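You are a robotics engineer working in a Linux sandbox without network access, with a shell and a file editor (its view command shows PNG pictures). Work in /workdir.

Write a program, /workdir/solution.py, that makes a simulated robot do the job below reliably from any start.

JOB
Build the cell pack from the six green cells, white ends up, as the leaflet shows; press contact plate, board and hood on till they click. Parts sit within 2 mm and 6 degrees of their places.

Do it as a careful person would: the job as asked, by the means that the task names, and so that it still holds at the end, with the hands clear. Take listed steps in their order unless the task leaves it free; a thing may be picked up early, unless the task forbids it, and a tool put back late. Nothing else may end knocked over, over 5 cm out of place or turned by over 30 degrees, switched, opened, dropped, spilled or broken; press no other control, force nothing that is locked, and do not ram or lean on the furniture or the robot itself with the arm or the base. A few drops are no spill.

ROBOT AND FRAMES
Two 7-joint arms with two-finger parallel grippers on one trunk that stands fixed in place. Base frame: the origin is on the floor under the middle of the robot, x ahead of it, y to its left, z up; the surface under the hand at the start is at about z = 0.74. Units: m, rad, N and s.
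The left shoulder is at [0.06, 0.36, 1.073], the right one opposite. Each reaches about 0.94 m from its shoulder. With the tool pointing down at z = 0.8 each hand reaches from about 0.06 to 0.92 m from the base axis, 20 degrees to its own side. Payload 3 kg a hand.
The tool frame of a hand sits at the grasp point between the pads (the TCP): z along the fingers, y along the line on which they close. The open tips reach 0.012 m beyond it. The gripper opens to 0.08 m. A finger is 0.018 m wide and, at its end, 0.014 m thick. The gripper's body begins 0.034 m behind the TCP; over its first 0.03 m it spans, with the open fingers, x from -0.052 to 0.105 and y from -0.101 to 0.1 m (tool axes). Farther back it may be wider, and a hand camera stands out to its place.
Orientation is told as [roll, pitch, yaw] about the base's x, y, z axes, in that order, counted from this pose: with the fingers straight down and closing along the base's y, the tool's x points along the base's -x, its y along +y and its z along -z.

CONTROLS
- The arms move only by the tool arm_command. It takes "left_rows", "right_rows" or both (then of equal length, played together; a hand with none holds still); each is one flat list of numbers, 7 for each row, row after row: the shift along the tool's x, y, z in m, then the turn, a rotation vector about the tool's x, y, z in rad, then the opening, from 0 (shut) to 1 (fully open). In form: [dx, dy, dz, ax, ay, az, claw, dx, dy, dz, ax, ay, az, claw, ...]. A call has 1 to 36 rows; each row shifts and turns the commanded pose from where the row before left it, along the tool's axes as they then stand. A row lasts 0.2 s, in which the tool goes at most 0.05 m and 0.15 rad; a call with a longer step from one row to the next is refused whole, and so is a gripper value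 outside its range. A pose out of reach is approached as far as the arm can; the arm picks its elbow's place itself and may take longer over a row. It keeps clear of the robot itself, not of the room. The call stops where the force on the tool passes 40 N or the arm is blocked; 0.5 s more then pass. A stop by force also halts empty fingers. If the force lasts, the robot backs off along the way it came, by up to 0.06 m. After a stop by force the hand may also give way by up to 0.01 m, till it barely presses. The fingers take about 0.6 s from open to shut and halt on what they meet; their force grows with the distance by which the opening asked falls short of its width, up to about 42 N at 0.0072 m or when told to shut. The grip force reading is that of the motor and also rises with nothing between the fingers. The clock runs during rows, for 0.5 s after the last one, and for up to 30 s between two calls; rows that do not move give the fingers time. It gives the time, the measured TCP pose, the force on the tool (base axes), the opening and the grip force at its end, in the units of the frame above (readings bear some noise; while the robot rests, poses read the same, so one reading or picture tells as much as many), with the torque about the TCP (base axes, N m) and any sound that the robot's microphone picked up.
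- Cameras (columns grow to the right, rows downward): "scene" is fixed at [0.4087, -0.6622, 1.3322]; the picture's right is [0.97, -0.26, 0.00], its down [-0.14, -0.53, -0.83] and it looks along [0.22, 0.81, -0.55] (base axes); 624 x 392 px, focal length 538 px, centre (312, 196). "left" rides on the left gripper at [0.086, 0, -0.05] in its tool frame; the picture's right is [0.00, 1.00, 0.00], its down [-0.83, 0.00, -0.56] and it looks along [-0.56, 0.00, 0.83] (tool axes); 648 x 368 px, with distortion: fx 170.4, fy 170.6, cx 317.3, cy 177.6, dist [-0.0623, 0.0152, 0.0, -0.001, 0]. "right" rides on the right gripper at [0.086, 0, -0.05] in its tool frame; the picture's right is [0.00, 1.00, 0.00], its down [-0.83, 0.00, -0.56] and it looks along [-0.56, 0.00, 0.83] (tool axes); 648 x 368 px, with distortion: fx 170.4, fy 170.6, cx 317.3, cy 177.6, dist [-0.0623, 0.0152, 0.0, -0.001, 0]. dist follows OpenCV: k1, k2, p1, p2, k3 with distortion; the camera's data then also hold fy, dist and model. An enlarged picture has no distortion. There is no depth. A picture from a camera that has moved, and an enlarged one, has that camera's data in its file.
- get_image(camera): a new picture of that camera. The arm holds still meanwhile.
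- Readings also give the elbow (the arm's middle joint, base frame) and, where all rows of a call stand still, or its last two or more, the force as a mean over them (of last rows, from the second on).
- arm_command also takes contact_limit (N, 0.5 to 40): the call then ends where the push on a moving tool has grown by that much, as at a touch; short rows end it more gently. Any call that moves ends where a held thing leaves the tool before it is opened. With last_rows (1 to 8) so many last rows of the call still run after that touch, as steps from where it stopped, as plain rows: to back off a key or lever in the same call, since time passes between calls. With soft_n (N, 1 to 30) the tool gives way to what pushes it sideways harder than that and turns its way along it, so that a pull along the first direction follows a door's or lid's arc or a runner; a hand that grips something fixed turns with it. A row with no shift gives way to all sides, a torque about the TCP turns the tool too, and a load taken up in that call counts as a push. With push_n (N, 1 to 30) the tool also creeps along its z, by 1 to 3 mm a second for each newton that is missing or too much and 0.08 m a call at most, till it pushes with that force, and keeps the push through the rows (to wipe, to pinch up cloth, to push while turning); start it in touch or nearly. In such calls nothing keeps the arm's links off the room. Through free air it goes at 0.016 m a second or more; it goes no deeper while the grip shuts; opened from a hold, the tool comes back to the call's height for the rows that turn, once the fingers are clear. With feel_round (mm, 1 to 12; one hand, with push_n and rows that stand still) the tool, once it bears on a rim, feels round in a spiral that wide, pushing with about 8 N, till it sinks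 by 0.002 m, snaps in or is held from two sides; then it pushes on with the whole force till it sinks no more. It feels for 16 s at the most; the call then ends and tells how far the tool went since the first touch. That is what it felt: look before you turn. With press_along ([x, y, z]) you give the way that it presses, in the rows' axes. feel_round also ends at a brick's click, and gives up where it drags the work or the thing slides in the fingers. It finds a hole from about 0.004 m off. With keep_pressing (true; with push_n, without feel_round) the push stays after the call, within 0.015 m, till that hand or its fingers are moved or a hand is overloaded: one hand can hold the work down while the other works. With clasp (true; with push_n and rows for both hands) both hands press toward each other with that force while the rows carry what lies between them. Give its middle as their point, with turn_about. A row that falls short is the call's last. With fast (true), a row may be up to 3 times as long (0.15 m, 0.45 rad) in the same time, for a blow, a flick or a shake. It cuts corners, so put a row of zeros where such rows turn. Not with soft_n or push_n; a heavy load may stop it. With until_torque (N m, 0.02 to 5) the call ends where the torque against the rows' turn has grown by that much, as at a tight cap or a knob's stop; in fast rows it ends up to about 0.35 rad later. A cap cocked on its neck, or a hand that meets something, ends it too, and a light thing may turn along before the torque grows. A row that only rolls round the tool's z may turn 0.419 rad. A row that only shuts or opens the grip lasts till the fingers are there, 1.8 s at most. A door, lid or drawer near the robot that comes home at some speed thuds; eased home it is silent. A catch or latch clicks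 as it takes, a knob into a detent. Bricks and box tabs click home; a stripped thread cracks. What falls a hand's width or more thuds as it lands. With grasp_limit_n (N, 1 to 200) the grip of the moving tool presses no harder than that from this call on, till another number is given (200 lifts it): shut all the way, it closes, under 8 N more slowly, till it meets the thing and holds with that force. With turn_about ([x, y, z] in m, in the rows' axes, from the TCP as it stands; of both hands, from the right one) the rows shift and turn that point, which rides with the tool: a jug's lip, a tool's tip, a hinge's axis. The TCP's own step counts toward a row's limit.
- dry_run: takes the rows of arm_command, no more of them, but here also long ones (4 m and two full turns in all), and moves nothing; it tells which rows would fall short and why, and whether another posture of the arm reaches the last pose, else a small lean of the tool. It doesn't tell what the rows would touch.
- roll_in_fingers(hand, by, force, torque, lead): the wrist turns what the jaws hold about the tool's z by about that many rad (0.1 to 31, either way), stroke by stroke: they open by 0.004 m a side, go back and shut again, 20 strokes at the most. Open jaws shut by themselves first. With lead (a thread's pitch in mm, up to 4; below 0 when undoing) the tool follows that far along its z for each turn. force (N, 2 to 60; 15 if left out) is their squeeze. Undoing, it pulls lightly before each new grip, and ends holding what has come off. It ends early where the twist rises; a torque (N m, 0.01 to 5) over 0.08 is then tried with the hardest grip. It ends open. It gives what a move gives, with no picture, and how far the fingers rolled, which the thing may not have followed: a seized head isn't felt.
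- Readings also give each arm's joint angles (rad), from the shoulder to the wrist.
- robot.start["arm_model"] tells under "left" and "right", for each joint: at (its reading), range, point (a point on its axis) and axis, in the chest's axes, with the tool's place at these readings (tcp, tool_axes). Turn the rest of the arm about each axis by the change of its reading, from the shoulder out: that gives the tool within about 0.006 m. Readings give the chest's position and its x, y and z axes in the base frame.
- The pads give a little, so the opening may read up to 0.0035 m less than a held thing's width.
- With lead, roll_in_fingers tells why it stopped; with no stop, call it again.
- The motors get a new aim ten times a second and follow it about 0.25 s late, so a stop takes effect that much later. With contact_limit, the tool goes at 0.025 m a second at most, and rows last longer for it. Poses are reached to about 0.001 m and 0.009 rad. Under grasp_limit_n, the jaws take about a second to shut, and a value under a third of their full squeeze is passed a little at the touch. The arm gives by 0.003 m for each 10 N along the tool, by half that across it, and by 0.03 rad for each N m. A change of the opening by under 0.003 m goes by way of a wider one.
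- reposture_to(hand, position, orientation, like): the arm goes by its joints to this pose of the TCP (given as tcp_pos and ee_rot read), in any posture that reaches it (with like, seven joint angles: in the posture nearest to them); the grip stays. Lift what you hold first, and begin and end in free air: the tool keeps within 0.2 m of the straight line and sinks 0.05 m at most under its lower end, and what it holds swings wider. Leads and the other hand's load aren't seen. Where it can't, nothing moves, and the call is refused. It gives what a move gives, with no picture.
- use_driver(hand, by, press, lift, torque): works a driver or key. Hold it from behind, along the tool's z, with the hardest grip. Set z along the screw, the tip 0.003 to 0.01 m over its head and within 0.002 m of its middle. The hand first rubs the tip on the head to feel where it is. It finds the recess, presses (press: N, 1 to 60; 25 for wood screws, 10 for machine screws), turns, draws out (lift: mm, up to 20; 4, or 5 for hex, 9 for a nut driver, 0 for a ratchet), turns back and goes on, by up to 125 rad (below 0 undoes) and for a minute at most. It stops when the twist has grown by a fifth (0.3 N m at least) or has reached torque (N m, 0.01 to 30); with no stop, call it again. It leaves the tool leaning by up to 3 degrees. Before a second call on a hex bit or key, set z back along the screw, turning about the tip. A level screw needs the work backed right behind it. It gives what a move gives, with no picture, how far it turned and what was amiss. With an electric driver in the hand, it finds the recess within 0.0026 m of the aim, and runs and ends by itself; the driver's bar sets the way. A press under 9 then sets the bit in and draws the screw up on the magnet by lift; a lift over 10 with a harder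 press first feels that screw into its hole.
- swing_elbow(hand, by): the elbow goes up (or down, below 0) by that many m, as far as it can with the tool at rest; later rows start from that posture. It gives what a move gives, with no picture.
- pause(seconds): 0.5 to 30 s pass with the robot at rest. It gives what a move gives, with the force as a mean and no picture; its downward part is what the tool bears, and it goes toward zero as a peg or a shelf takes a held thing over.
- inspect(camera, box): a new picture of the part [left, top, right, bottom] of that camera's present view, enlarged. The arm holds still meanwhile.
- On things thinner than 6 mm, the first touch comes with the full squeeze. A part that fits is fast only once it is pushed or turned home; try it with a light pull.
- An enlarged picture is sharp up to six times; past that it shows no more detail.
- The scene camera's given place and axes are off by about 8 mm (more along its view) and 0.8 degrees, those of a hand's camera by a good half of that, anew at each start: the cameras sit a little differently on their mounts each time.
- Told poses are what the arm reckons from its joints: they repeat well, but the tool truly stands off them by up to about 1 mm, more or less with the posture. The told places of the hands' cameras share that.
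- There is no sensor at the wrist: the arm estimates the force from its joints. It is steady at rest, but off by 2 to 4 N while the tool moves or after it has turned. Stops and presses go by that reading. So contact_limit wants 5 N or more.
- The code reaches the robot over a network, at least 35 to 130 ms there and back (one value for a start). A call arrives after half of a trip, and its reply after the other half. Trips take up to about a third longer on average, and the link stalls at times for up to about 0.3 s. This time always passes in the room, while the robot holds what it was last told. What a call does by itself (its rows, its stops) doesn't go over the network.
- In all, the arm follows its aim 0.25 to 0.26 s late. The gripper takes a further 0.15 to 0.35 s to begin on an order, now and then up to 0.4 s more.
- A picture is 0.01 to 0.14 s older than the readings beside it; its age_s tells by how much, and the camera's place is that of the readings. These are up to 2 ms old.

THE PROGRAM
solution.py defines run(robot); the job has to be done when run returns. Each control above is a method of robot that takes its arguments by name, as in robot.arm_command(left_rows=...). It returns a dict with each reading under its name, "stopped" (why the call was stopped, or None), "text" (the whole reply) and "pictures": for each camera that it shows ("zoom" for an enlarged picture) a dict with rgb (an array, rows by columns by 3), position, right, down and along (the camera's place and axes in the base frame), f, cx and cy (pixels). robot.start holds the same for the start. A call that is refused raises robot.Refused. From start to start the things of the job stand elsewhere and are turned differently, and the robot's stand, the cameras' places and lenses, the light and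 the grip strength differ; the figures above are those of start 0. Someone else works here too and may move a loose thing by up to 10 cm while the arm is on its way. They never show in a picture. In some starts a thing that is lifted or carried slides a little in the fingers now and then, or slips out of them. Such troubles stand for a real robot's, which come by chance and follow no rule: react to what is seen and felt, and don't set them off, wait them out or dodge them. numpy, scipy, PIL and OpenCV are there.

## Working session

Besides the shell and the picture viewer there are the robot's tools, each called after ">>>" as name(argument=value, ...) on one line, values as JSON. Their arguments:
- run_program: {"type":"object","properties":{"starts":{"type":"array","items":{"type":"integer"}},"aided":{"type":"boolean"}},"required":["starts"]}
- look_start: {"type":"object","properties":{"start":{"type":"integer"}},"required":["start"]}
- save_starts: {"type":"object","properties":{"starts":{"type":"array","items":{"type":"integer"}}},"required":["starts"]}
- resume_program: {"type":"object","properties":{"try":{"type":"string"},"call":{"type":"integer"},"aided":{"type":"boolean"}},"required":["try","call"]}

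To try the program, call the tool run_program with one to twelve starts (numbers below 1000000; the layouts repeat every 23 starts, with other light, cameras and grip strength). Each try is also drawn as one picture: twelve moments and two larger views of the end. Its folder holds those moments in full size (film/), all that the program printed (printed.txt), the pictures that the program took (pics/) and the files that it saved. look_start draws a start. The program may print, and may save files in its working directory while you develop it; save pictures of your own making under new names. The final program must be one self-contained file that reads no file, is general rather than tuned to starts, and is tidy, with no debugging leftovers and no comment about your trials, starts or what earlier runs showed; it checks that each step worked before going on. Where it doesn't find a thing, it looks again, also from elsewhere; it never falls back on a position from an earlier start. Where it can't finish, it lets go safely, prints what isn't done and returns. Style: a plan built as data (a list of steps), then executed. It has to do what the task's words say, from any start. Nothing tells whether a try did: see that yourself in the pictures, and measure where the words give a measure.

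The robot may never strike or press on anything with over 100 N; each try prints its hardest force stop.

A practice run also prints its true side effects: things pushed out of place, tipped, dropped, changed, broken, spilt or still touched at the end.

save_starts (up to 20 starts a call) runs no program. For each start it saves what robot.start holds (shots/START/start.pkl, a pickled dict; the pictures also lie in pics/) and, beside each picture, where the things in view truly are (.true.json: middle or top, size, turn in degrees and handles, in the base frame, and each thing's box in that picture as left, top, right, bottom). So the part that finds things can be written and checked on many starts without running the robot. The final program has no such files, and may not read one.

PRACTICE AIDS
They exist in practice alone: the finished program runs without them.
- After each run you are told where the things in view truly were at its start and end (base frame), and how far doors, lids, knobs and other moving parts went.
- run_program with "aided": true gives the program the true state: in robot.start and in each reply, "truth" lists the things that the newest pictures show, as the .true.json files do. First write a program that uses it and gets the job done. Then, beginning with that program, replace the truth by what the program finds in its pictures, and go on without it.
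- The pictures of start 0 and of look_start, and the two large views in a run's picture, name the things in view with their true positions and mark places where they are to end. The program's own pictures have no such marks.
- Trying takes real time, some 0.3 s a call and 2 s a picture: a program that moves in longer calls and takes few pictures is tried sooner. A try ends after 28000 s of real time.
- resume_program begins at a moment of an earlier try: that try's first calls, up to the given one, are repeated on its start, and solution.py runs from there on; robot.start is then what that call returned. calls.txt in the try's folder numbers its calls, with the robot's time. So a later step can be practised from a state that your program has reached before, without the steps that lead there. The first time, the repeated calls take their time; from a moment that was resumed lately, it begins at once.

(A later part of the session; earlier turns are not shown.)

```bash
cd /workdir && awk '/^STEP press the hood on 0/{f=1} f' runs/027_start65/log.txt | head -22 | cut -c1-260; grep -B14 '^STEP press the hood on 0' runs/027_start65/log.txt | cut -c1-200; grep '^found\|^gone\|^cal' runs/027_start65/log.txt | cut -c1-100 | tail -32
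```

```text
STEP press the hood on 0
  #377 618.6 r n10 [ 379.9 -329.5  960.6] [-0.002, 0.002, 0.401] E [ -35 -339 1385] F [1.1, 1.9, 1.0] w 0.0801 0.0  
  #378 look f=630
push hood left [385.0 209.3 758.0] yaw -76.4 tilt 28.6 [-0.9659  0.2588  0.    ]
  #379 622.9 l n14 [386.1 209.6 837.2] [0.012, -0.496, -1.337] E [ 137  320 1388] F [1.9, 0.4, 1.6] w 0.0 28.0  
  #380 628.8 l n4 [333.6 224.2 757.5] [0.012, -0.496, -1.336] E [ 191  260 1355] F [1.7, -0.6, 0.1] w 0.0 28.2 {'contact_limit': 8} 
  #381 629.8 l n2 [333.1 224.  837. ] [0.011, -0.496, -1.334] E [ 110  346 1395] F [1.2, -1.4, -2.0] w 0.0 28.2  
  #382 633.1 l n2 [334.  225.5 855.9] [0.032, -0.485, -1.349] E [ 181  500 1342] F [0.1, -0.5, -1.3] w 0.0801 0.0  the left forearm leant on something, up to 152 N | hardest press of base, trunk or arm so far: 38 N | stopped in row 2 (left hand): the arm was b
TROUBLE the left hand stopped: the arm was blocked (forearm on something outside)
STEP press the hood on 1
  #383 634.7 l n3 [333.  213.1 858.3] [0.037, -0.48, -1.356] E [ 181  483 1350] F [-1.3, 0.9, 0.7] w 0.0801 0.0  the left forearm leant on something, up to 75 N | hardest press of base, trunk or arm so far: 72 N | stopped in row 2 (left hand): the arm was bloc
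TROUBLE the left hand stopped: the arm was blocked (forearm on something outside)
STEP press the hood on 2
  #384 635.7 l n3 [332.1 212.4 873.8] [0.044, -0.469, -1.365] E [ 180  504 1340] F [-0.3, -0.7, 0.8] w 0.0801 0.1  the left forearm leant on something, up to 76 N | hardest press of base, trunk or arm so far: 72 N | stopped in row 2 (left hand): the arm was bl
TROUBLE the left hand stopped: the arm was blocked (forearm on something outside)
STEP press the hood on 3
  #385 637.3 l n2 [332.2 201.6 875. ] [0.049, -0.463, -1.372] E [ 182  489 1347] F [-1.3, 1.5, -0.7] w 0.0801 0.0  the left forearm leant on something, up to 59 N | hardest press of base, trunk or arm so far: 72 N | stopped in row 2 (left hand): the arm was bl
TROUBLE the left hand stopped: the arm was blocked (forearm on something outside)
STEP press the hood on 4
  #386 639.0 l n2 [331.2 202.4 893.3] [0.058, -0.456, -1.379] E [ 175  499 1345] F [0.2, -1.4, -0.5] w 0.0801 0.0  the left forearm leant on something, up to 55 N | hardest press of base, trunk or arm so far: 72 N | stopped in row 2 (left hand): the arm was bl
TROUBLE the left hand stopped: the arm was blocked (forearm on something outside)
STEP press the hood on 5
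  #367 602.9 r n3 [512.2  10.8 836.9] [-0.002, 0.011, -0.012] E [ 246 -246 1316] F [-0.9, -0.2, -0.9] w 0.0442 35.4  
  #368 604.5 r n5 [512.6  11.1 830.1] [-0.002, 0.011, -0.012] E [ 249 -244 1313] F [1.8, 1.2, 0.0] w 0.0442 35.8 {'contact_limit': 6} heard: snap | stopped in row 5 (right hand): touch
DOWN [ 0.18 -0.04  2.21] short -2.0
  #369 606.7 r n8 [513.1  11.8 829.9] [-0.002, 0.007, -0.014] E [ 249 -243 1312] F [-0.2, 1.4, 10.2] w 0.0442 36.6 {'push_n': 10} 
PUSH 10 829.9 1
  #370 608.2 r n5 [512.8  11.  830. ] [-0.002, 0.007, -0.012] E [ 249 -244 1313] F [2.5, 3.1, 1.6] w 0.0442 35.8 {'push_n': 2} 
  #371 609.4 r n1 [512.8  10.9 830. ] [-0.002, 0.007, -0.012] E [ 249 -244 1313] F [2.5, 2.2, 1.6] w 0.052 0.1  
  #372 610.6 r n3 [512.7  10.9 875.3] [-0.002, 0.007, -0.012] E [ 228 -256 1333] F [1.3, 0.4, -0.1] w 0.052 0.1  
  #373 612.0 r n4 [492.3   5.9 871. ] [0.0, 0.005, 0.077] E [ 220 -260 1339] F [1.6, -0.1, 1.3] w 0.0801 0.1  
  #374 look f=545
  #375 615.1 r n12 [510.2  -9.4 871.1] [0.003, 0.003, 1.297] E [ 238 -281 1335] F [-0.3, 0.6, 1.2] w 0.0801 0.1  
  #376 look f=461
size [512.6 10.9 740.4] yaw -91.0 tilt 0.0 d [ 0.   -0.16  0.28] 0.98
REL board [-0.0 0.5 0.0] yaw 0.3 tilt 1.3 0.96 False
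STEP press the hood on 0
found leaflet [270.9 -19.2 740.0] yaw 0.4 tilt 0.0 0.98
found cell [633.8 189.4 740.0] yaw 0.0 tilt 0.0 0.99
found cell [651.3 91.5 740.0] yaw 0.0 tilt 0.0 0.99
found cell [807.5 19.9 740.0] yaw 0.0 tilt 0.0 0.95
found cell [632.3 248.9 740.0] yaw 0.0 tilt 0.0 0.94
found cell [894.7 208.6 740.0] yaw 0.0 tilt 0.0 0.9
found cell [653.8 304.2 740.0] yaw 0.0 tilt 0.0 0.89
found dead cell [840.0 276.6 740.0] yaw 0.0 tilt 0.0 0.89
found dead cell [789.6 372.2 740.0] yaw 0.0 tilt 0.0 0.84
found cell stand [816.3 300.9 740.0] yaw 89.8 tilt 0.0 1.0
found hood [1014.5 63.3 740.0] yaw 59.8 tilt 0.0 0.68
found tray [812.6 91.4 740.0] yaw 106.4 tilt 0.0 1.0
found contact plate [722.0 42.6 740.0] yaw 48.1 tilt 0.0 1.0
found board rest [867.9 -24.2 740.0] yaw 89.2 tilt 0.0 0.95
cal right cell 5 [ 3.77  3.66 -3.76][ 8.5  7.7 -0.2] [645.9 92.2 740.0] yaw -5.5 tilt 0.0 worst 0.15
found leaflet [263.2 -26.5 740.0] yaw 0.2 tilt 0.0 0.98
found cell [627.0 189.8 740.0] yaw 0.0 tilt 0.0 0.98
found cell [644.8 92.1 740.0] yaw 0.0 tilt 0.0 0.98
found cell [800.8 20.3 740.0] yaw 0.0 tilt 0.0 0.95
found cell [625.2 248.9 740.0] yaw 0.0 tilt 0.0 0.93
found cell [647.4 303.9 740.0] yaw 0.0 tilt 0.0 0.89
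found cell [885.0 207.5 740.0] yaw 0.0 tilt 0.0 0.89
found dead cell [782.6 370.9 740.0] yaw 0.0 tilt 0.0 0.92
found dead cell [830.5 275.1 740.0] yaw 0.0 tilt 0.0 0.87
found cell stand [807.0 299.9 740.0] yaw 90.3 tilt 0.0 1.0
found tray [805.0 91.4 740.0] yaw 106.4 tilt 0.0 1.0
found contact plate [715.2 42.7 740.0] yaw 48.4 tilt 0.0 1.0
found board rest [861.1 -24.3 740.0] yaw 89.7 tilt 0.0 0.94
found hood [358.7 227.1 764.9] yaw -90.2 tilt 90.0 0.78
found board [786.2 -192.1 740.0] yaw 86.1 tilt 0.0 0.67
gone board [786.2 -192.1 740.0] yaw 86.1 tilt 0.0
found board [786.8 -191.9 740.0] yaw 85.9 tilt 0.0 0.81
```

```bash
cd /workdir && grep -v '^  #\|^groove\|^size' runs/027_start66/log.txt | awk '/^STEP put cell 4/{f=1} f' | head -60 | cut -c1-170
```

```text
STEP put cell 4 into the tray 0
plan cell left 53.7 18.2 from [520.1 312.1 805.7] yaw 0.0 tilt 0.0 to [459.5 21.3 888.2] yaw -0.6 tilt 0.0 cost 0.00 gap 30.0
sight cell [519.4 313.4 740.0] yaw 0.0 tilt 0.0 d [-0.64  1.27] 0.00 0.94 134
held cell [0.4 0.1 -64.7] yaw 0.1 tilt 0.3 -> [-0.2 0.3 -63.3] yaw 0.1 tilt 1.9 0.4
sight pack [470.1 0.3 739.8] yaw -91.7 tilt 0.0 d [0.07 0.43] -1.13 0.93 256
TROUBLE the cell sits too deep in the fingers to reach its pocket
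STEP put cell 4 into the tray 1
on pack cell [-20.2 9.7 6.2] yaw 91.7 tilt 0.0 0.88
plan cell left 53.7 18.2 from [814.8 274.1 805.7] yaw 0.0 tilt 0.0 to [460.0 22.0 888.2] yaw -1.7 tilt 0.0 cost 0.27 gap 12.3
sight cell [813.1 275.1 740.0] yaw 0.0 tilt 0.0 d [-1.71  0.98] 0.00 0.93 134
held cell [0.1 -0.1 -65.5] yaw 0.0 tilt 0.3 -> [0.7 -0.3 -66.0] yaw 0.0 tilt 1.1 0.61
sight pack [469.8 0.1 739.8] yaw -91.6 tilt 0.0 d [-0.08  0.09] -0.58 0.92 267
DOWN [-1.07 -0.21  0.31] short 12.2
REL cell [-0.0 -0.0 -0.2] yaw 0.0 tilt 0.2 0.88 False
STEP put cell 5 into the tray 0
plan cell left 53.7 18.2 from [705.0 377.0 805.7] yaw 0.0 tilt 0.0 to [458.4 -0.1 888.2] yaw -0.4 tilt 0.0 cost 0.00 gap 15.4
sight cell [703.8 378.7 740.0] yaw 0.0 tilt 0.0 d [-1.2   1.69] 0.00 0.92 134
held cell [-0.1 0.1 -65.9] yaw -0.2 tilt 0.1 -> [0.9 -0.0 -66.0] yaw -0.1 tilt 1.3 0.66
sight pack [469.5 0.2 739.8] yaw -90.5 tilt 0.0 d [0.38 0.37] -0.11 0.91 236
DOWN [-1.67 -0.08  0.27] short 12.3
REL cell [-0.5 0.8 -0.2] yaw 0.9 tilt 0.9 0.95 False
STEP put cell 6 into the tray 0
TROUBLE no loose cell is in sight
STEP put cell 6 into the tray 1
TROUBLE no loose cell is in sight
STEP put cell 6 into the tray 2
TROUBLE no loose cell is in sight
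STEP put cell 6 into the tray 3
TROUBLE no loose cell is in sight
STEP put cell 6 into the tray 4
TROUBLE no loose cell is in sight
STEP put cell 6 into the tray 5
TROUBLE no loose cell is in sight
STEP put cell 6 into the tray 6
TROUBLE no loose cell is in sight
STEP put cell 6 into the tray 7
TROUBLE no loose cell is in sight
STEP put cell 6 into the tray 8
TROUBLE no loose cell is in sight
STEP put cell 6 into the tray 9
TROUBLE no loose cell is in sight
END calls 361 real 738 cpu 48 MB 226
```

```bash
cd /workdir && grep '^found leaflet' runs/0*/log.txt | awk '{gsub(/\[/,"",$3); if($3<850) print $1,$3,$4,$NF}' | head; grep -h '^found leaflet' runs/0*/log.txt | awk '{print $NF}' | sort -n | awk '{a[NR]=$1} END{print NR,a[1],a[int(NR*.05)],a[int(NR/2)]}'; cat dev/m1.py | head -30; grep -n 'look f\|^STEP\|^cal\|found leaf\|found hood' runs/027_start65/log.txt | head -40 | cut -c1-80 | tr '\n' ';'
```

```text
runs/016_start19/log.txt:found 1042.6 113.0 0.94
runs/016_start19/log.txt:found 1034.8 113.2 0.97
runs/016_start19/log.txt:found 1033.5 108.4 0.97
runs/016_start7/log.txt:found 1023.5 67.9 0.97
runs/016_start7/log.txt:found 1030.6 62.3 0.98
runs/016_start7/log.txt:found 1029.3 66.0 0.93
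runs/023_start53/log.txt:found 1017.3 60.6 0.94
runs/023_start53/log.txt:found 1024.3 68.8 0.99
runs/023_start53/log.txt:found 1026.3 69.9 0.98
runs/025_start19/log.txt:found 1042.3 113.0 0.95
257 0.75 0.84 0.98
exec(open('/workdir/dev/lib.py').read())
out=[]
def log(*a): out.append(a[0][8:12])
for f in sorted(glob.glob('/workdir/runs/0[12][01689]_start*/log.txt')):
    r=f.split('/')[-2].replace('start',''); L=open(f).read().split('\n')
    for i,l in enumerate(L):
        m=re.match(r'examine contact plate .*-> \[(.*?)\] yaw (\S+)',l)
        if m:
            V=[loadview(r,re.match(r'  #(\d+)',x)[1]) for x in L[i-4:i] if 'look' in x][-2:]
            out.append(r[1:]); is_upended(PLATE,V,pose(np.array(m[1].split(),float)*MM,turn(np.radians(float(m[2]))*Z)))
print(' '.join(out))
1:STEP find the parts 0;4:  #3 look f=460;5:  #4 look f=227;6:found leaflet [1033.2 114.7 740.0] yaw 0.3 tilt 0.0 0.99;21:  #6 look f=652;23:  #8 look f=553;25:  #10 look f=590;27:  #12 look f=800;29:  #14 look f=540;31:  #16 look f=528;32:cal left cell 6 [-0.43  0.16 -1.53][-1.3  0.5  9.6] [626.8 249.6 740.0] yaw -;35:  #19 look f=460;36:  #20 look f=227;37:found leaflet [270.9 -19.2 740.0] yaw 0.4 tilt 0.0 0.98;47:found hood [1014.5 63.3 740.0] yaw 59.8 tilt 0.0 0.68;52:  #22 look f=527;54:  #24 look f=548;56:  #26 look f=751;58:  #28 look f=512;60:  #30 look f=505;61:cal right cell 5 [ 3.77  3.66 -3.76][ 8.5  7.7 -0.2] [645.9 92.2 740.0] yaw -;63:  #32 look f=460;64:  #33 look f=227;66:  #35 look f=460;67:  #36 look f=227;74:  #43 look f=460;75:  #44 look f=227;77:  #46 look f=460;78:  #47 look f=227;79:found leaflet [263.2 -26.5 740.0] yaw 0.2 tilt 0.0 0.98;92:found hood [358.7 227.1 764.9] yaw -90.2 tilt 90.0 0.78;94:  #49 look f=460;95:  #50 look f=227;97:  #52 look f=460;98:  #53 look f=227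;101:  #56 look f=460;102:  #57 look f=227;104:  #59 look f=460;105:  #60 look f=227;107:  #62 look f=460;
```

```bash
cd /workdir && wc -l src/*.py && cat src/10_base.py src/15_shapes.py src/20_arm.py
```

```text
  106 src/10_base.py
  183 src/15_shapes.py
  200 src/20_arm.py
  274 src/30_vision.py
  241 src/40_find.py
   89 src/50_room.py
  169 src/60_look.py
  357 src/70_carry.py
  290 src/80_build.py
 1909 total
"""Builds the cell pack: six cells into the tray, then contact plate, board and hood."""
import contextlib
import functools
import itertools
import math
import re
from dataclasses import dataclass, field

import cv2
import numpy as np
from scipy.optimize import least_squares
from scipy.spatial import ConvexHull, cKDTree
from scipy.spatial.transform import Rotation

MM = 0.001
X, Y, Z = np.eye(3)
TOOL_DOWN = np.diag([-1.0, 1.0, -1.0])


class Trouble(Exception):
    """A step went wrong in a way that a new look and another try may mend."""


# ---------------------------------------------------------------- poses (4 x 4 matrices)

def turn(vector):
    return cv2.Rodrigues(np.asarray(vector, float))[0]


def turn_vector(matrix):
    return Rotation.from_matrix(matrix).as_rotvec()


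def pose(place=(0, 0, 0), axes=np.eye(3)):
    out = np.eye(4)
    out[:3, :3], out[:3, 3] = axes, place
    return out


def inverse(p):
    return pose(-p[:3, :3].T @ p[:3, 3], p[:3, :3].T)


def apply(p, points):
    return np.asarray(points, float) @ p[:3, :3].T + p[:3, 3]


def shifted(p, by):
    return pose(p[:3, 3] + by, p[:3, :3])


def at_height(p, z):
    return shifted(p, (z - p[2, 3]) * Z)


def turned(where, degrees):
    return [where @ pose(axes=turn(math.radians(angle) * Z)) for angle in degrees]


def unit(v):
    return v / np.maximum(np.linalg.norm(v, axis=-1, keepdims=True), 1e-12)


def wrap(angle, period=2 * math.pi):
    return (angle + period / 2) % period - period / 2


def heading(angle):
    return np.array([math.cos(angle), math.sin(angle), 0.0])


def lean_and_yaw(axes):
    """Splits a rotation into a turn about the vertical and a lean (level rotation vector) after it."""
    lean = unit(np.cross(Z, axes[:, 2])) * math.acos(np.clip(axes[2, 2], -1, 1))
    level = turn(-lean) @ axes
    return lean, math.atan2(level[1, 0], level[0, 0])


def tilt_of(p):
    return math.acos(np.clip(p[2, 2], -1, 1))


def yaw_of(p):
    return lean_and_yaw(p[:3, :3])[1]


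def apart(a, b):
    return float(np.linalg.norm(a[:3, 3] - b[:3, 3]))


def close(a, b, distance, angle):
    return apart(a, b) < distance and np.linalg.norm(turn_vector(a[:3, :3].T @ b[:3, :3])) < angle


def tool_axes(yaw, pitch=0.0):
    """The camera faces along yaw; with a positive pitch it looks more steeply down."""
    return turn(yaw * Z) @ turn(pitch * Y) @ TOOL_DOWN


def tool_tilt(hand):
    return math.acos(np.clip(-hand[2, 2], -1, 1))


def way_out(hand):
    """Upward, as nearly as the flats of the fingers allow."""
    return unit(Z - hand[2, 1] * hand[:3, 1])


# ---------------------------------------------------------------- shapes (sizes are given in mm)

# How the inside of an edge differs from its outside: weights on red, green and blue,
# and last the weight of a step in brightness either way.
LIGHT = np.array([0.33, 0.34, 0.33, 0])
DARK = -LIGHT
LIGHT_OR_DARK = np.array([0, 0, 0, 1.0])
GREEN = np.array([-0.65, 1.0, -0.35, 0])
BLUE = np.array([-0.8, -0.2, 1.0, 0])
RED = np.array([1.0, -0.8, -0.2, 0])
TAN = np.array([1.0, 0.0, -1.0, 0])
CREAM = LIGHT_OR_DARK + TAN


def rectangle(half_x, half_y, z, x=0.0, y=0.0):
    return np.array([[x - half_x, y - half_y, z], [x + half_x, y - half_y, z],
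                     [x + half_x, y + half_y, z], [x - half_x, y + half_y, z]]) * MM


def circle(radius, z, x=0.0, y=0.0, corners=36):
    angle = np.arange(corners) * 2 * math.pi / corners
    return np.c_[x + radius * np.cos(angle), y + radius * np.sin(angle), np.full(corners, z)] * MM


def rounded(half_x, half_y, z, radius):
    ring = circle(radius, z, corners=12) @ turn(math.pi / 12 * Z)
    return ring + np.sign(ring) * [half_x - 0.966 * radius, half_y - 0.966 * radius, 0] * MM


def spaced(a, b, gap):
    count = max(1, round(np.linalg.norm(b - a) / gap))
    return a + np.outer((np.arange(count) + 0.5) / count, b - a)


class Solid:
    """A convex body round some outlines; look tells how it stands out from what is behind it."""

    def __init__(self, *outlines, look=None):
        self.corners, self.look = np.vstack(outlines), look
        self.hull = ConvexHull(self.corners)
        planes = np.unique(self.hull.equations.round(6), axis=0)
        self.normals, self.offsets = planes[:, :3], planes[:, 3]

    def edges(self):
        for face, others in enumerate(self.hull.neighbors):
            for k, other in enumerate(others):
                one, two = self.hull.equations[[face, other], :3]
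                if other > face and one @ two < 0.9999:
                    yield *self.corners[np.delete(self.hull.simplices[face], k)], one, two

    def distance(self, points):
        return (points @ self.normals.T + self.offsets).max(axis=1)

    def crossing(self, eye, points, grown=0.0):
        """Where the rays from the eye enter the body, in parts of the way to the points; inf for a miss."""
        start = self.normals @ eye + self.offsets - grown
        rate = (points - eye) @ self.normals.T
        share = -start / np.where(np.abs(rate) < 1e-12, 1e-12, rate)
        enter = np.where(rate < 0, share, 0).max(axis=1)
        leave = np.where(rate >= 0, share, np.inf).min(axis=1)
        return np.where(enter < leave, enter, np.inf)

    def surface(self, gap):
        points = [self.corners]
        for a, b, c in self.corners[self.hull.simplices]:
            count = math.ceil(max(np.linalg.norm([b - a, c - a], axis=1)) / gap)
            u, v = np.mgrid[:count + 1, :count + 1].reshape(2, -1) / count
            points.append((a + np.outer(u, b - a) + np.outer(v, c - a))[u + v <= 1.0001])
        points = np.vstack(points)
        return points[np.unique(np.round(points / gap), axis=0, return_index=True)[1]]


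def block(half_x, half_y, low, high, x=0.0, y=0.0, look=None):
    return Solid(rectangle(half_x, half_y, low, x, y), rectangle(half_x, half_y, high, x, y), look=look)


def rod(radius, low, high, x=0.0, bevel=1.0, corners=36, look=None):
    rings = ((radius - bevel, low), (radius, low + bevel), (radius, high - bevel), (radius - bevel, high))
    return Solid(*(circle(r, z, x, corners=corners) for r, z in rings), look=look)


class Shape:
    """A thing as solids and as marks on its faces. Its origin is the middle of its foot, x its long axis."""

    def __init__(self, name, solids, marks=(), gap=2 * MM):
        self.name, self.solids, self.marks = name, solids, marks
        self.corners = np.vstack([solid.corners for solid in solids])
        self.half = np.abs(self.corners[:, :2]).max(axis=0)
        self.height = self.corners[:, 2].max()
        self.middle = self.height / 2 * Z
        self.radius = np.linalg.norm(self.corners - self.middle, axis=1).max()
        self.upended = pose(self.height * Z, turn(math.pi * Y))
        self.is_round = abs(self.half[0] - self.half[1]) < 0.1 * MM
        self.cloud = np.vstack([solid.surface(2 * gap) for solid in solids])
        samples = []
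        for solid in solids:
            if solid.look is not None:
                for a, b, one, two in solid.edges():
                    samples += [(p, unit(b - a), unit(one + two), one, two, solid.look) for p in spaced(a, b, gap)]
        outlines = len(samples)
        for outline, look in marks:
            up = unit(np.cross(outline[1] - outline[0], outline[2] - outline[1]))
            for a, b in zip(outline, np.roll(outline, -1, axis=0)):
                samples += [(p, unit(b - a), np.cross(unit(b - a), up), up, up, look) for p in spaced(a, b, gap)]
        self.at, self.way, self.out, self.face_one, self.face_two, self.look = map(np.array, zip(*samples))
        self.is_mark = np.arange(len(samples)) >= outlines

    def shown(self, eye):
        """The edge samples that an eye at this place in the thing's frame sees."""
        sight = unit(eye - self.at)
        one, two = (sight * self.face_one).sum(axis=1), (sight * self.face_two).sum(axis=1)
        index = np.flatnonzero(np.where(self.is_mark, one > 0.2, one * two < 0))
        mark = self.is_mark[index]
        beside = self.at[index] + 0.5 * MM * self.out[index] + 0.2 * MM * self.face_one[index] * mark[:, None]
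        nearest = np.min([solid.crossing(eye, beside) for solid in self.solids], axis=0)
        return index[np.where(mark, nearest > 1, np.isinf(nearest))]

    def joined(self, part, seat):
        """This shape with the part on its seat."""
        solids = [Solid(apply(seat, solid.corners), look=solid.look) for solid in part.solids]
        marks = [(apply(seat, outline), look) for outline, look in part.marks]
        return Shape("pack", [*self.solids, *solids], [*self.marks, *marks])

    def box(self, margin):
        x, y = self.half + margin
        return np.array([[s * x, t * y, z] for s in BOTH for t in BOTH for z in (0, self.height)])


BOTH = (-1, 1)
PITCH = 21.4

CELL = Shape("cell", [rod(9.1, 0, 64.7, look=GREEN)],
             [(circle(7.05, 64.7, corners=24), 0.5 * LIGHT - GREEN), (circle(3.75, 65.15, corners=12), LIGHT_OR_DARK)])
TRAY = Shape("tray", [
    Solid(rounded(35.7, 25, 0, 2), rounded(35.7, 25, 5.7, 2), look=DARK),
    Solid(rectangle(33.4, 22.6, 5.7), rectangle(33.4, 22.6, 22.7), rectangle(32.4, 21.6, 23.8), look=DARK),
    *(rod(3.2, 20, 63.3, x=s * PITCH / 2, corners=16, look=DARK) for s in BOTH)])
PLATE = Shape("contact plate", [
    block(33.3, 22.6, 0.9, 9.5, look=DARK),
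    *(block(1, 21.2, 9.5, 12.35, x=s * 29.7, look=DARK) for s in BOTH),
    *(block(30.7, 1, 9.5, 12.35, y=s * 20.2, look=DARK) for s in BOTH)],
    [(rectangle(25.05, 3.56, 9.95, y=s * PITCH / 2), LIGHT) for s in BOTH])
BOARD = Shape("board", [
    block(27.83, 17.84, 0.2, 1.4, look=GREEN + 0.15 * DARK), *(block(3.5, 7.2, 1.4, 12.8, x=s * 19) for s in BOTH)],
    [*((rectangle(1.05, 5.8, 13, x=s * 19.8), BLUE) for s in BOTH),
     *((rectangle(2.5, 6.1, 13, x=s * 19), DARK) for s in BOTH)])
HOOD = Shape("hood", [
    Solid(rounded(35.65, 24.95, 0, 2), rounded(35.65, 24.95, 79.7, 2), rounded(34.85, 24.15, 80.5, 2), look=CREAM)],
    [(rectangle(4.2, 7.9, 80.5, x=s * 19), DARK) for s in BOTH])

PARTS = (CELL, HOOD, TRAY, BOARD, PLATE)

DEAD_CELL = Shape("dead cell", [rod(9.1, 5, 69.7, corners=12), rod(9.2, 29, 47, bevel=0.1, look=RED)],
                  [(circle(7.05, 69.7, corners=12), LIGHT)], gap=1.5 * MM)
STAND = Shape("cell stand", [block(90, 42, 0, 18.5, look=TAN)], gap=4 * MM)
REST = Shape("board rest", [block(38, 28, 0, 3, look=CREAM), block(20, 10, 3, 13)])
LEAFLET = Shape("leaflet", [Solid(rectangle(96.5, 210, 0), rectangle(1, 210, 265, x=25), look=0.5 * LIGHT + CREAM)],
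                gap=8 * MM)
MAT = Shape("mat", [block(370, 390, -1, 0, look=-TAN)], gap=20 * MM)


@dataclass(eq=False)
class Thing:
    shape: Shape
    pose: np.ndarray
    doubted: bool = False

    @property
    def middle(self):
        return apply(self.pose, self.shape.middle)

    @property
    def cloud(self):
        return apply(self.pose, self.shape.cloud)

    def box(self, margin=10 * MM):
        return apply(self.pose, self.shape.box(margin))

    def distance(self, points):
        local = apply(inverse(self.pose), points)
        return min(solid.distance(local).min() for solid in self.shape.solids)


# ---------------------------------------------------------------- arms

FULL_OPENING = 80 * MM
CAMERA_MOUNT = pose([0.086, 0.0, -0.05], turn(-0.5972 * Y) @ turn(math.pi / 2 * Z))
ELBOW_RADIUS, WRIST_RADIUS = 0.105, 0.075
HANDS_APART = 0.24


class Joints:
    """An arm's chain of joints, to foresee where its elbow and wrist go."""

    def __init__(self, model, chest):
        self.at, self.axes = np.array(model["at"]), unit(np.array(model["axis"]))
        self.points = np.add(model["point"], chest)
        self.tool = pose(np.add(model["tcp"], chest), np.transpose(model["tool_axes"]))
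        self.low, self.high = np.transpose(model["range"])
        self.straight = self.at * [0, 1, 0, 1, 0, 1, 0]

    def chain(self, angles):
        """The tool's pose, and each joint's point and axis."""
        moved, points, axes = np.eye(4), [], []
        for point, axis, angle in zip(self.points, self.axes, angles - self.at):
            points.append(apply(moved, point))
            axes.append(moved[:3, :3] @ axis)
            moved = moved @ pose(point, turn(axis * angle)) @ pose(-point)
        return moved @ self.tool, np.array(points), np.array(axes)

    def follow(self, angles, poses, wall):
        """The angles after the tool has gone through the poses; None if it can't, or if the arm would near the wall."""
        angles = np.array(angles)
        tool, points, axes = self.chain(angles)
        limits = np.maximum(wall - np.array([ELBOW_RADIUS, WRIST_RADIUS]), points[3:5, 1] + 2 * MM)
        for goal in poses:
            for _ in range(12):
                error = np.r_[goal[:3, 3] - tool[:3, 3], np.cross(tool[:3, :3].T, goal[:3, :3].T).sum(axis=0) / 2]
                if np.abs(error).max() < 1.5 * MM:
                    break
                rates = np.c_[np.cross(axes, tool[:3, 3] - points), axes]
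                angles += rates @ np.linalg.solve(rates.T @ rates + 1e-4 * np.eye(6), error)
                tool, points, axes = self.chain(angles)
            else:
                return None
            if np.any((angles < self.low) | (angles > self.high)) or np.any(points[3:5, 1] > limits):
                return None
        return angles


class Arm:
    """One arm with its gripper. It keeps track of the commanded pose, from which rows count."""

    def __init__(self, robot, side):
        self.robot, self.side = robot, side
        self.sign = 1 if side == "left" else -1
        self.joints = Joints(robot.start["arm_model"][side], robot.start["chest position"])
        self.shoulder = self.joints.points[0]
        self.rest = pose([0.38, 0.33 * self.sign, 0.96], tool_axes(-0.4 * self.sign))
        self.lens = robot.start["pictures"][side]
        self.mount = CAMERA_MOUNT
        self.wall = math.inf
        self.clicks = 0
        self.read(robot.start)
        self.aim, self.opening = self.pose, self.width

    def read(self, reply):
        self.stopped = reply.get("stopped")
        axes = Rotation.from_euler("xyz", reply[self.side + "_ee_rot"]).as_matrix() @ TOOL_DOWN
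        self.pose = pose(reply[self.side + "_tcp_pos"], axes)
        self.angles = np.array(reply[self.side + "_joint angles"])
        self.width = reply[self.side + "_gripper_width"]
        self.force = np.array(reply[self.side + "_force"])
        heard = " ".join(re.findall(r"heard:(.*)", reply.get("text", "")))
        self.clicks += len(re.findall(r"snap|click", heard)) - heard.count("pop")

    def bearing(self, place):
        return math.atan2(place[1] - self.shoulder[1], place[0] - self.shoulder[0])

    def lean_and_yaw(self, p):
        """The yaw is unwrapped about the middle of the wrist's range."""
        lean, yaw = lean_and_yaw(p[:3, :3] @ TOOL_DOWN)
        middle = self.bearing(p[:3, 3]) - self.sign * math.pi / 4
        return lean, middle + wrap(yaw - middle)

    def between(self, a, b, step=0.045, swing=0.14):
        """Poses from a (left out) to b; the wrist turns the way that its range allows."""
        (lean_a, yaw_a), (lean_b, yaw_b) = self.lean_and_yaw(a), self.lean_and_yaw(b)
        angle = abs(yaw_b - yaw_a) + np.linalg.norm(lean_b - lean_a)
        count = max(1, math.ceil(apart(a, b) / step), math.ceil(angle / swing))
        return [pose(a[:3, 3] + s * (b[:3, 3] - a[:3, 3]),
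                     turn(lean_a + s * (lean_b - lean_a)) @ tool_axes(yaw_a + s * (yaw_b - yaw_a)))
                for s in np.arange(1, count + 1) / count]

    def along(self, waypoints, **pace):
        return [waypoints[0]] + [p for a, b in zip(waypoints, waypoints[1:]) for p in self.between(a, b, **pace)]

    def stretch(self, p):
        """The wrist's distance from the shoulder."""
        back = p[:3, 3] - 0.207 * p[:3, 2] - self.shoulder
        along = back @ p[:3, 2]
        return math.hypot(along, np.linalg.norm(back - along * p[:3, 2]) - 0.088)

    def strain(self, p):
        """A cost for poses in which the arm is nearly straight or tightly folded."""
        return 4 * max(0, abs(self.stretch(p) - 0.51) - 0.15)

    def reaches(self, p):
        """A quick test by the arm's length, the range of the wrist and the other hand's resting place."""
        twist = self.lean_and_yaw(p)[1] - self.bearing(p[:3, 3]) + self.sign * math.pi / 4
        from_other = np.linalg.norm(apply(p, [0 * Z, -0.12 * Z])[:, :2] - self.rest[:2, 3] * [1, -1], axis=1).min()
        return self.stretch(p) < 0.708 and abs(twist) < 2.65 and from_other > HANDS_APART

    def posture(self, p):
        """The joint angles at this pose for an arm that isn't wound up, or None."""
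        start = self.joints.straight
        return self.joints.follow(start, self.between(self.joints.chain(start)[0], p, 0.08, 0.3), self.wall)

    def can_follow(self, waypoints, angles):
        return angles is not None and self.joints.follow(angles, self.along(waypoints, swing=0.2), self.wall) is not None

    def unwind(self):
        """The shoulder's joints creep against each other as the hand goes about; this sets them back, if it can."""
        like = self.posture(self.aim)
        if like is not None:
            orientation = Rotation.from_matrix(self.aim[:3, :3] @ TOOL_DOWN).as_euler("xyz")
            with contextlib.suppress(self.robot.Refused):
                self.read(self.robot.reposture_to(hand=self.side, position=self.aim[:3, 3].tolist(),
                                                  orientation=orientation.tolist(), like=like.tolist()))
                self.aim = self.pose

    def rows(self, poses):
        flat = []
        for a, b in zip(poses, poses[1:]):
            change = inverse(a) @ b
            flat += [*change[:3, 3], *turn_vector(change[:3, :3]), np.clip(self.opening / FULL_OPENING, 0, 1)]
        return {self.side + "_rows": [float(value) for value in flat]}

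    def move(self, *waypoints, step=0.045, swing=0.14, **options):
        """Goes through the waypoints. Returns why the arm stopped early, or None."""
        poses = self.along([self.aim, *waypoints], step=step, swing=swing)
        for first in range(0, len(poses) - 1, 36):
            part = poses[first:first + 37]
            self.read(self.robot.arm_command(**self.rows(part), **options))
            self.aim = part[-1]
            if not self.stopped and "push_n" not in options and not close(self.aim, self.pose, 9 * MM, 0.04):
                self.stopped = "the arm fell short"
            if self.stopped or "push_n" in options:
                self.aim = self.pose
                break
        return self.stopped

    def go(self, *waypoints, **options):
        """A move that should meet nothing."""
        if self.move(*waypoints, **options):
            raise Trouble(f"the {self.side} hand stopped: {self.stopped.split(';')[0].split(': ')[-1]}")

    def settle(self, goal, point=(0, 0, 0), within=0.35 * MM):
        """Goes to a pose in free air, and on till this point of the tool is over its place. Gives the aim's offset."""
        offset = np.zeros(3)
        self.go(goal, goal, step=0.02)
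        for _ in range(3):
            error = (apply(goal, point) - apply(self.pose, point)) * [1, 1, 0.4]
            if np.linalg.norm(error) < within:
                break
            offset += 0.8 * error
            self.go(shifted(goal, offset + 2 * MM * Z), shifted(goal, offset), shifted(goal, offset))
        return offset

    def grip(self, opening, **options):
        self.opening = opening
        self.move(self.aim, **options)
        return self.width

    def look(self, points=None):
        """A picture enlarged on these points, or of the camera's whole field."""
        limits = np.array(self.lens["rgb"].shape[1::-1])
        box = np.r_[0, 0, limits]
        if points is not None:
            local = apply(inverse(self.pose @ self.mount), points)
            flat = np.clip(local[:, :2] / np.maximum(local[:, 2:], 0.01), -2.2, 2.2)
            square = (flat ** 2).sum(axis=1, keepdims=True)
            k1, k2 = self.lens["dist"][:2]
            pixels = flat * (1 + k1 * square + k2 * square ** 2) * self.lens["f"] + [self.lens["cx"], self.lens["cy"]]
            half = np.minimum(np.maximum(np.ptp(pixels, axis=0) / 2, limits / 12), limits / 2)
            middle = np.clip((pixels.min(axis=0) + pixels.max(axis=0)) / 2, half, limits - half)
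            box = np.r_[middle - half, middle + half]
        picture = self.robot.inspect(camera=self.side, box=[round(float(v)) for v in box])["pictures"]["zoom"]
        return View(picture, self.pose @ self.mount, self.pose, self.width)

    def lookouts(self, attempt=0):
        """Poses high over the table; they differ from one attempt to the next."""
        places = {"left": ((0.48, 0.12, 0.1), (0.52, 0.31, -0.1)), "right": ((0.52, 0.0, 0.0), (0.46, -0.2, 0.35))}
        ahead = ((0, 0), (-0.1, 0), (0.12, -0.08), (-0.06, 0.1))[attempt % 4]
        poses = [pose([x + more, y, 1.1], tool_axes(yaw, -0.08)) for (x, y, yaw), more in zip(places[self.side], ahead)]
        return [p for p in poses if self.posture(p) is not None]

    def overlook(self):
        """Two pictures of the table this side of the fingers: its far part, and all of it."""
        fields = ([[-0.7, -0.47, 1], [0.7, 0.32, 1]], [[-1.4, -1.2, 1], [1.4, 0.32, 1]])
        return [self.look(apply(self.pose @ self.mount, corners)) for corners in fields]
```

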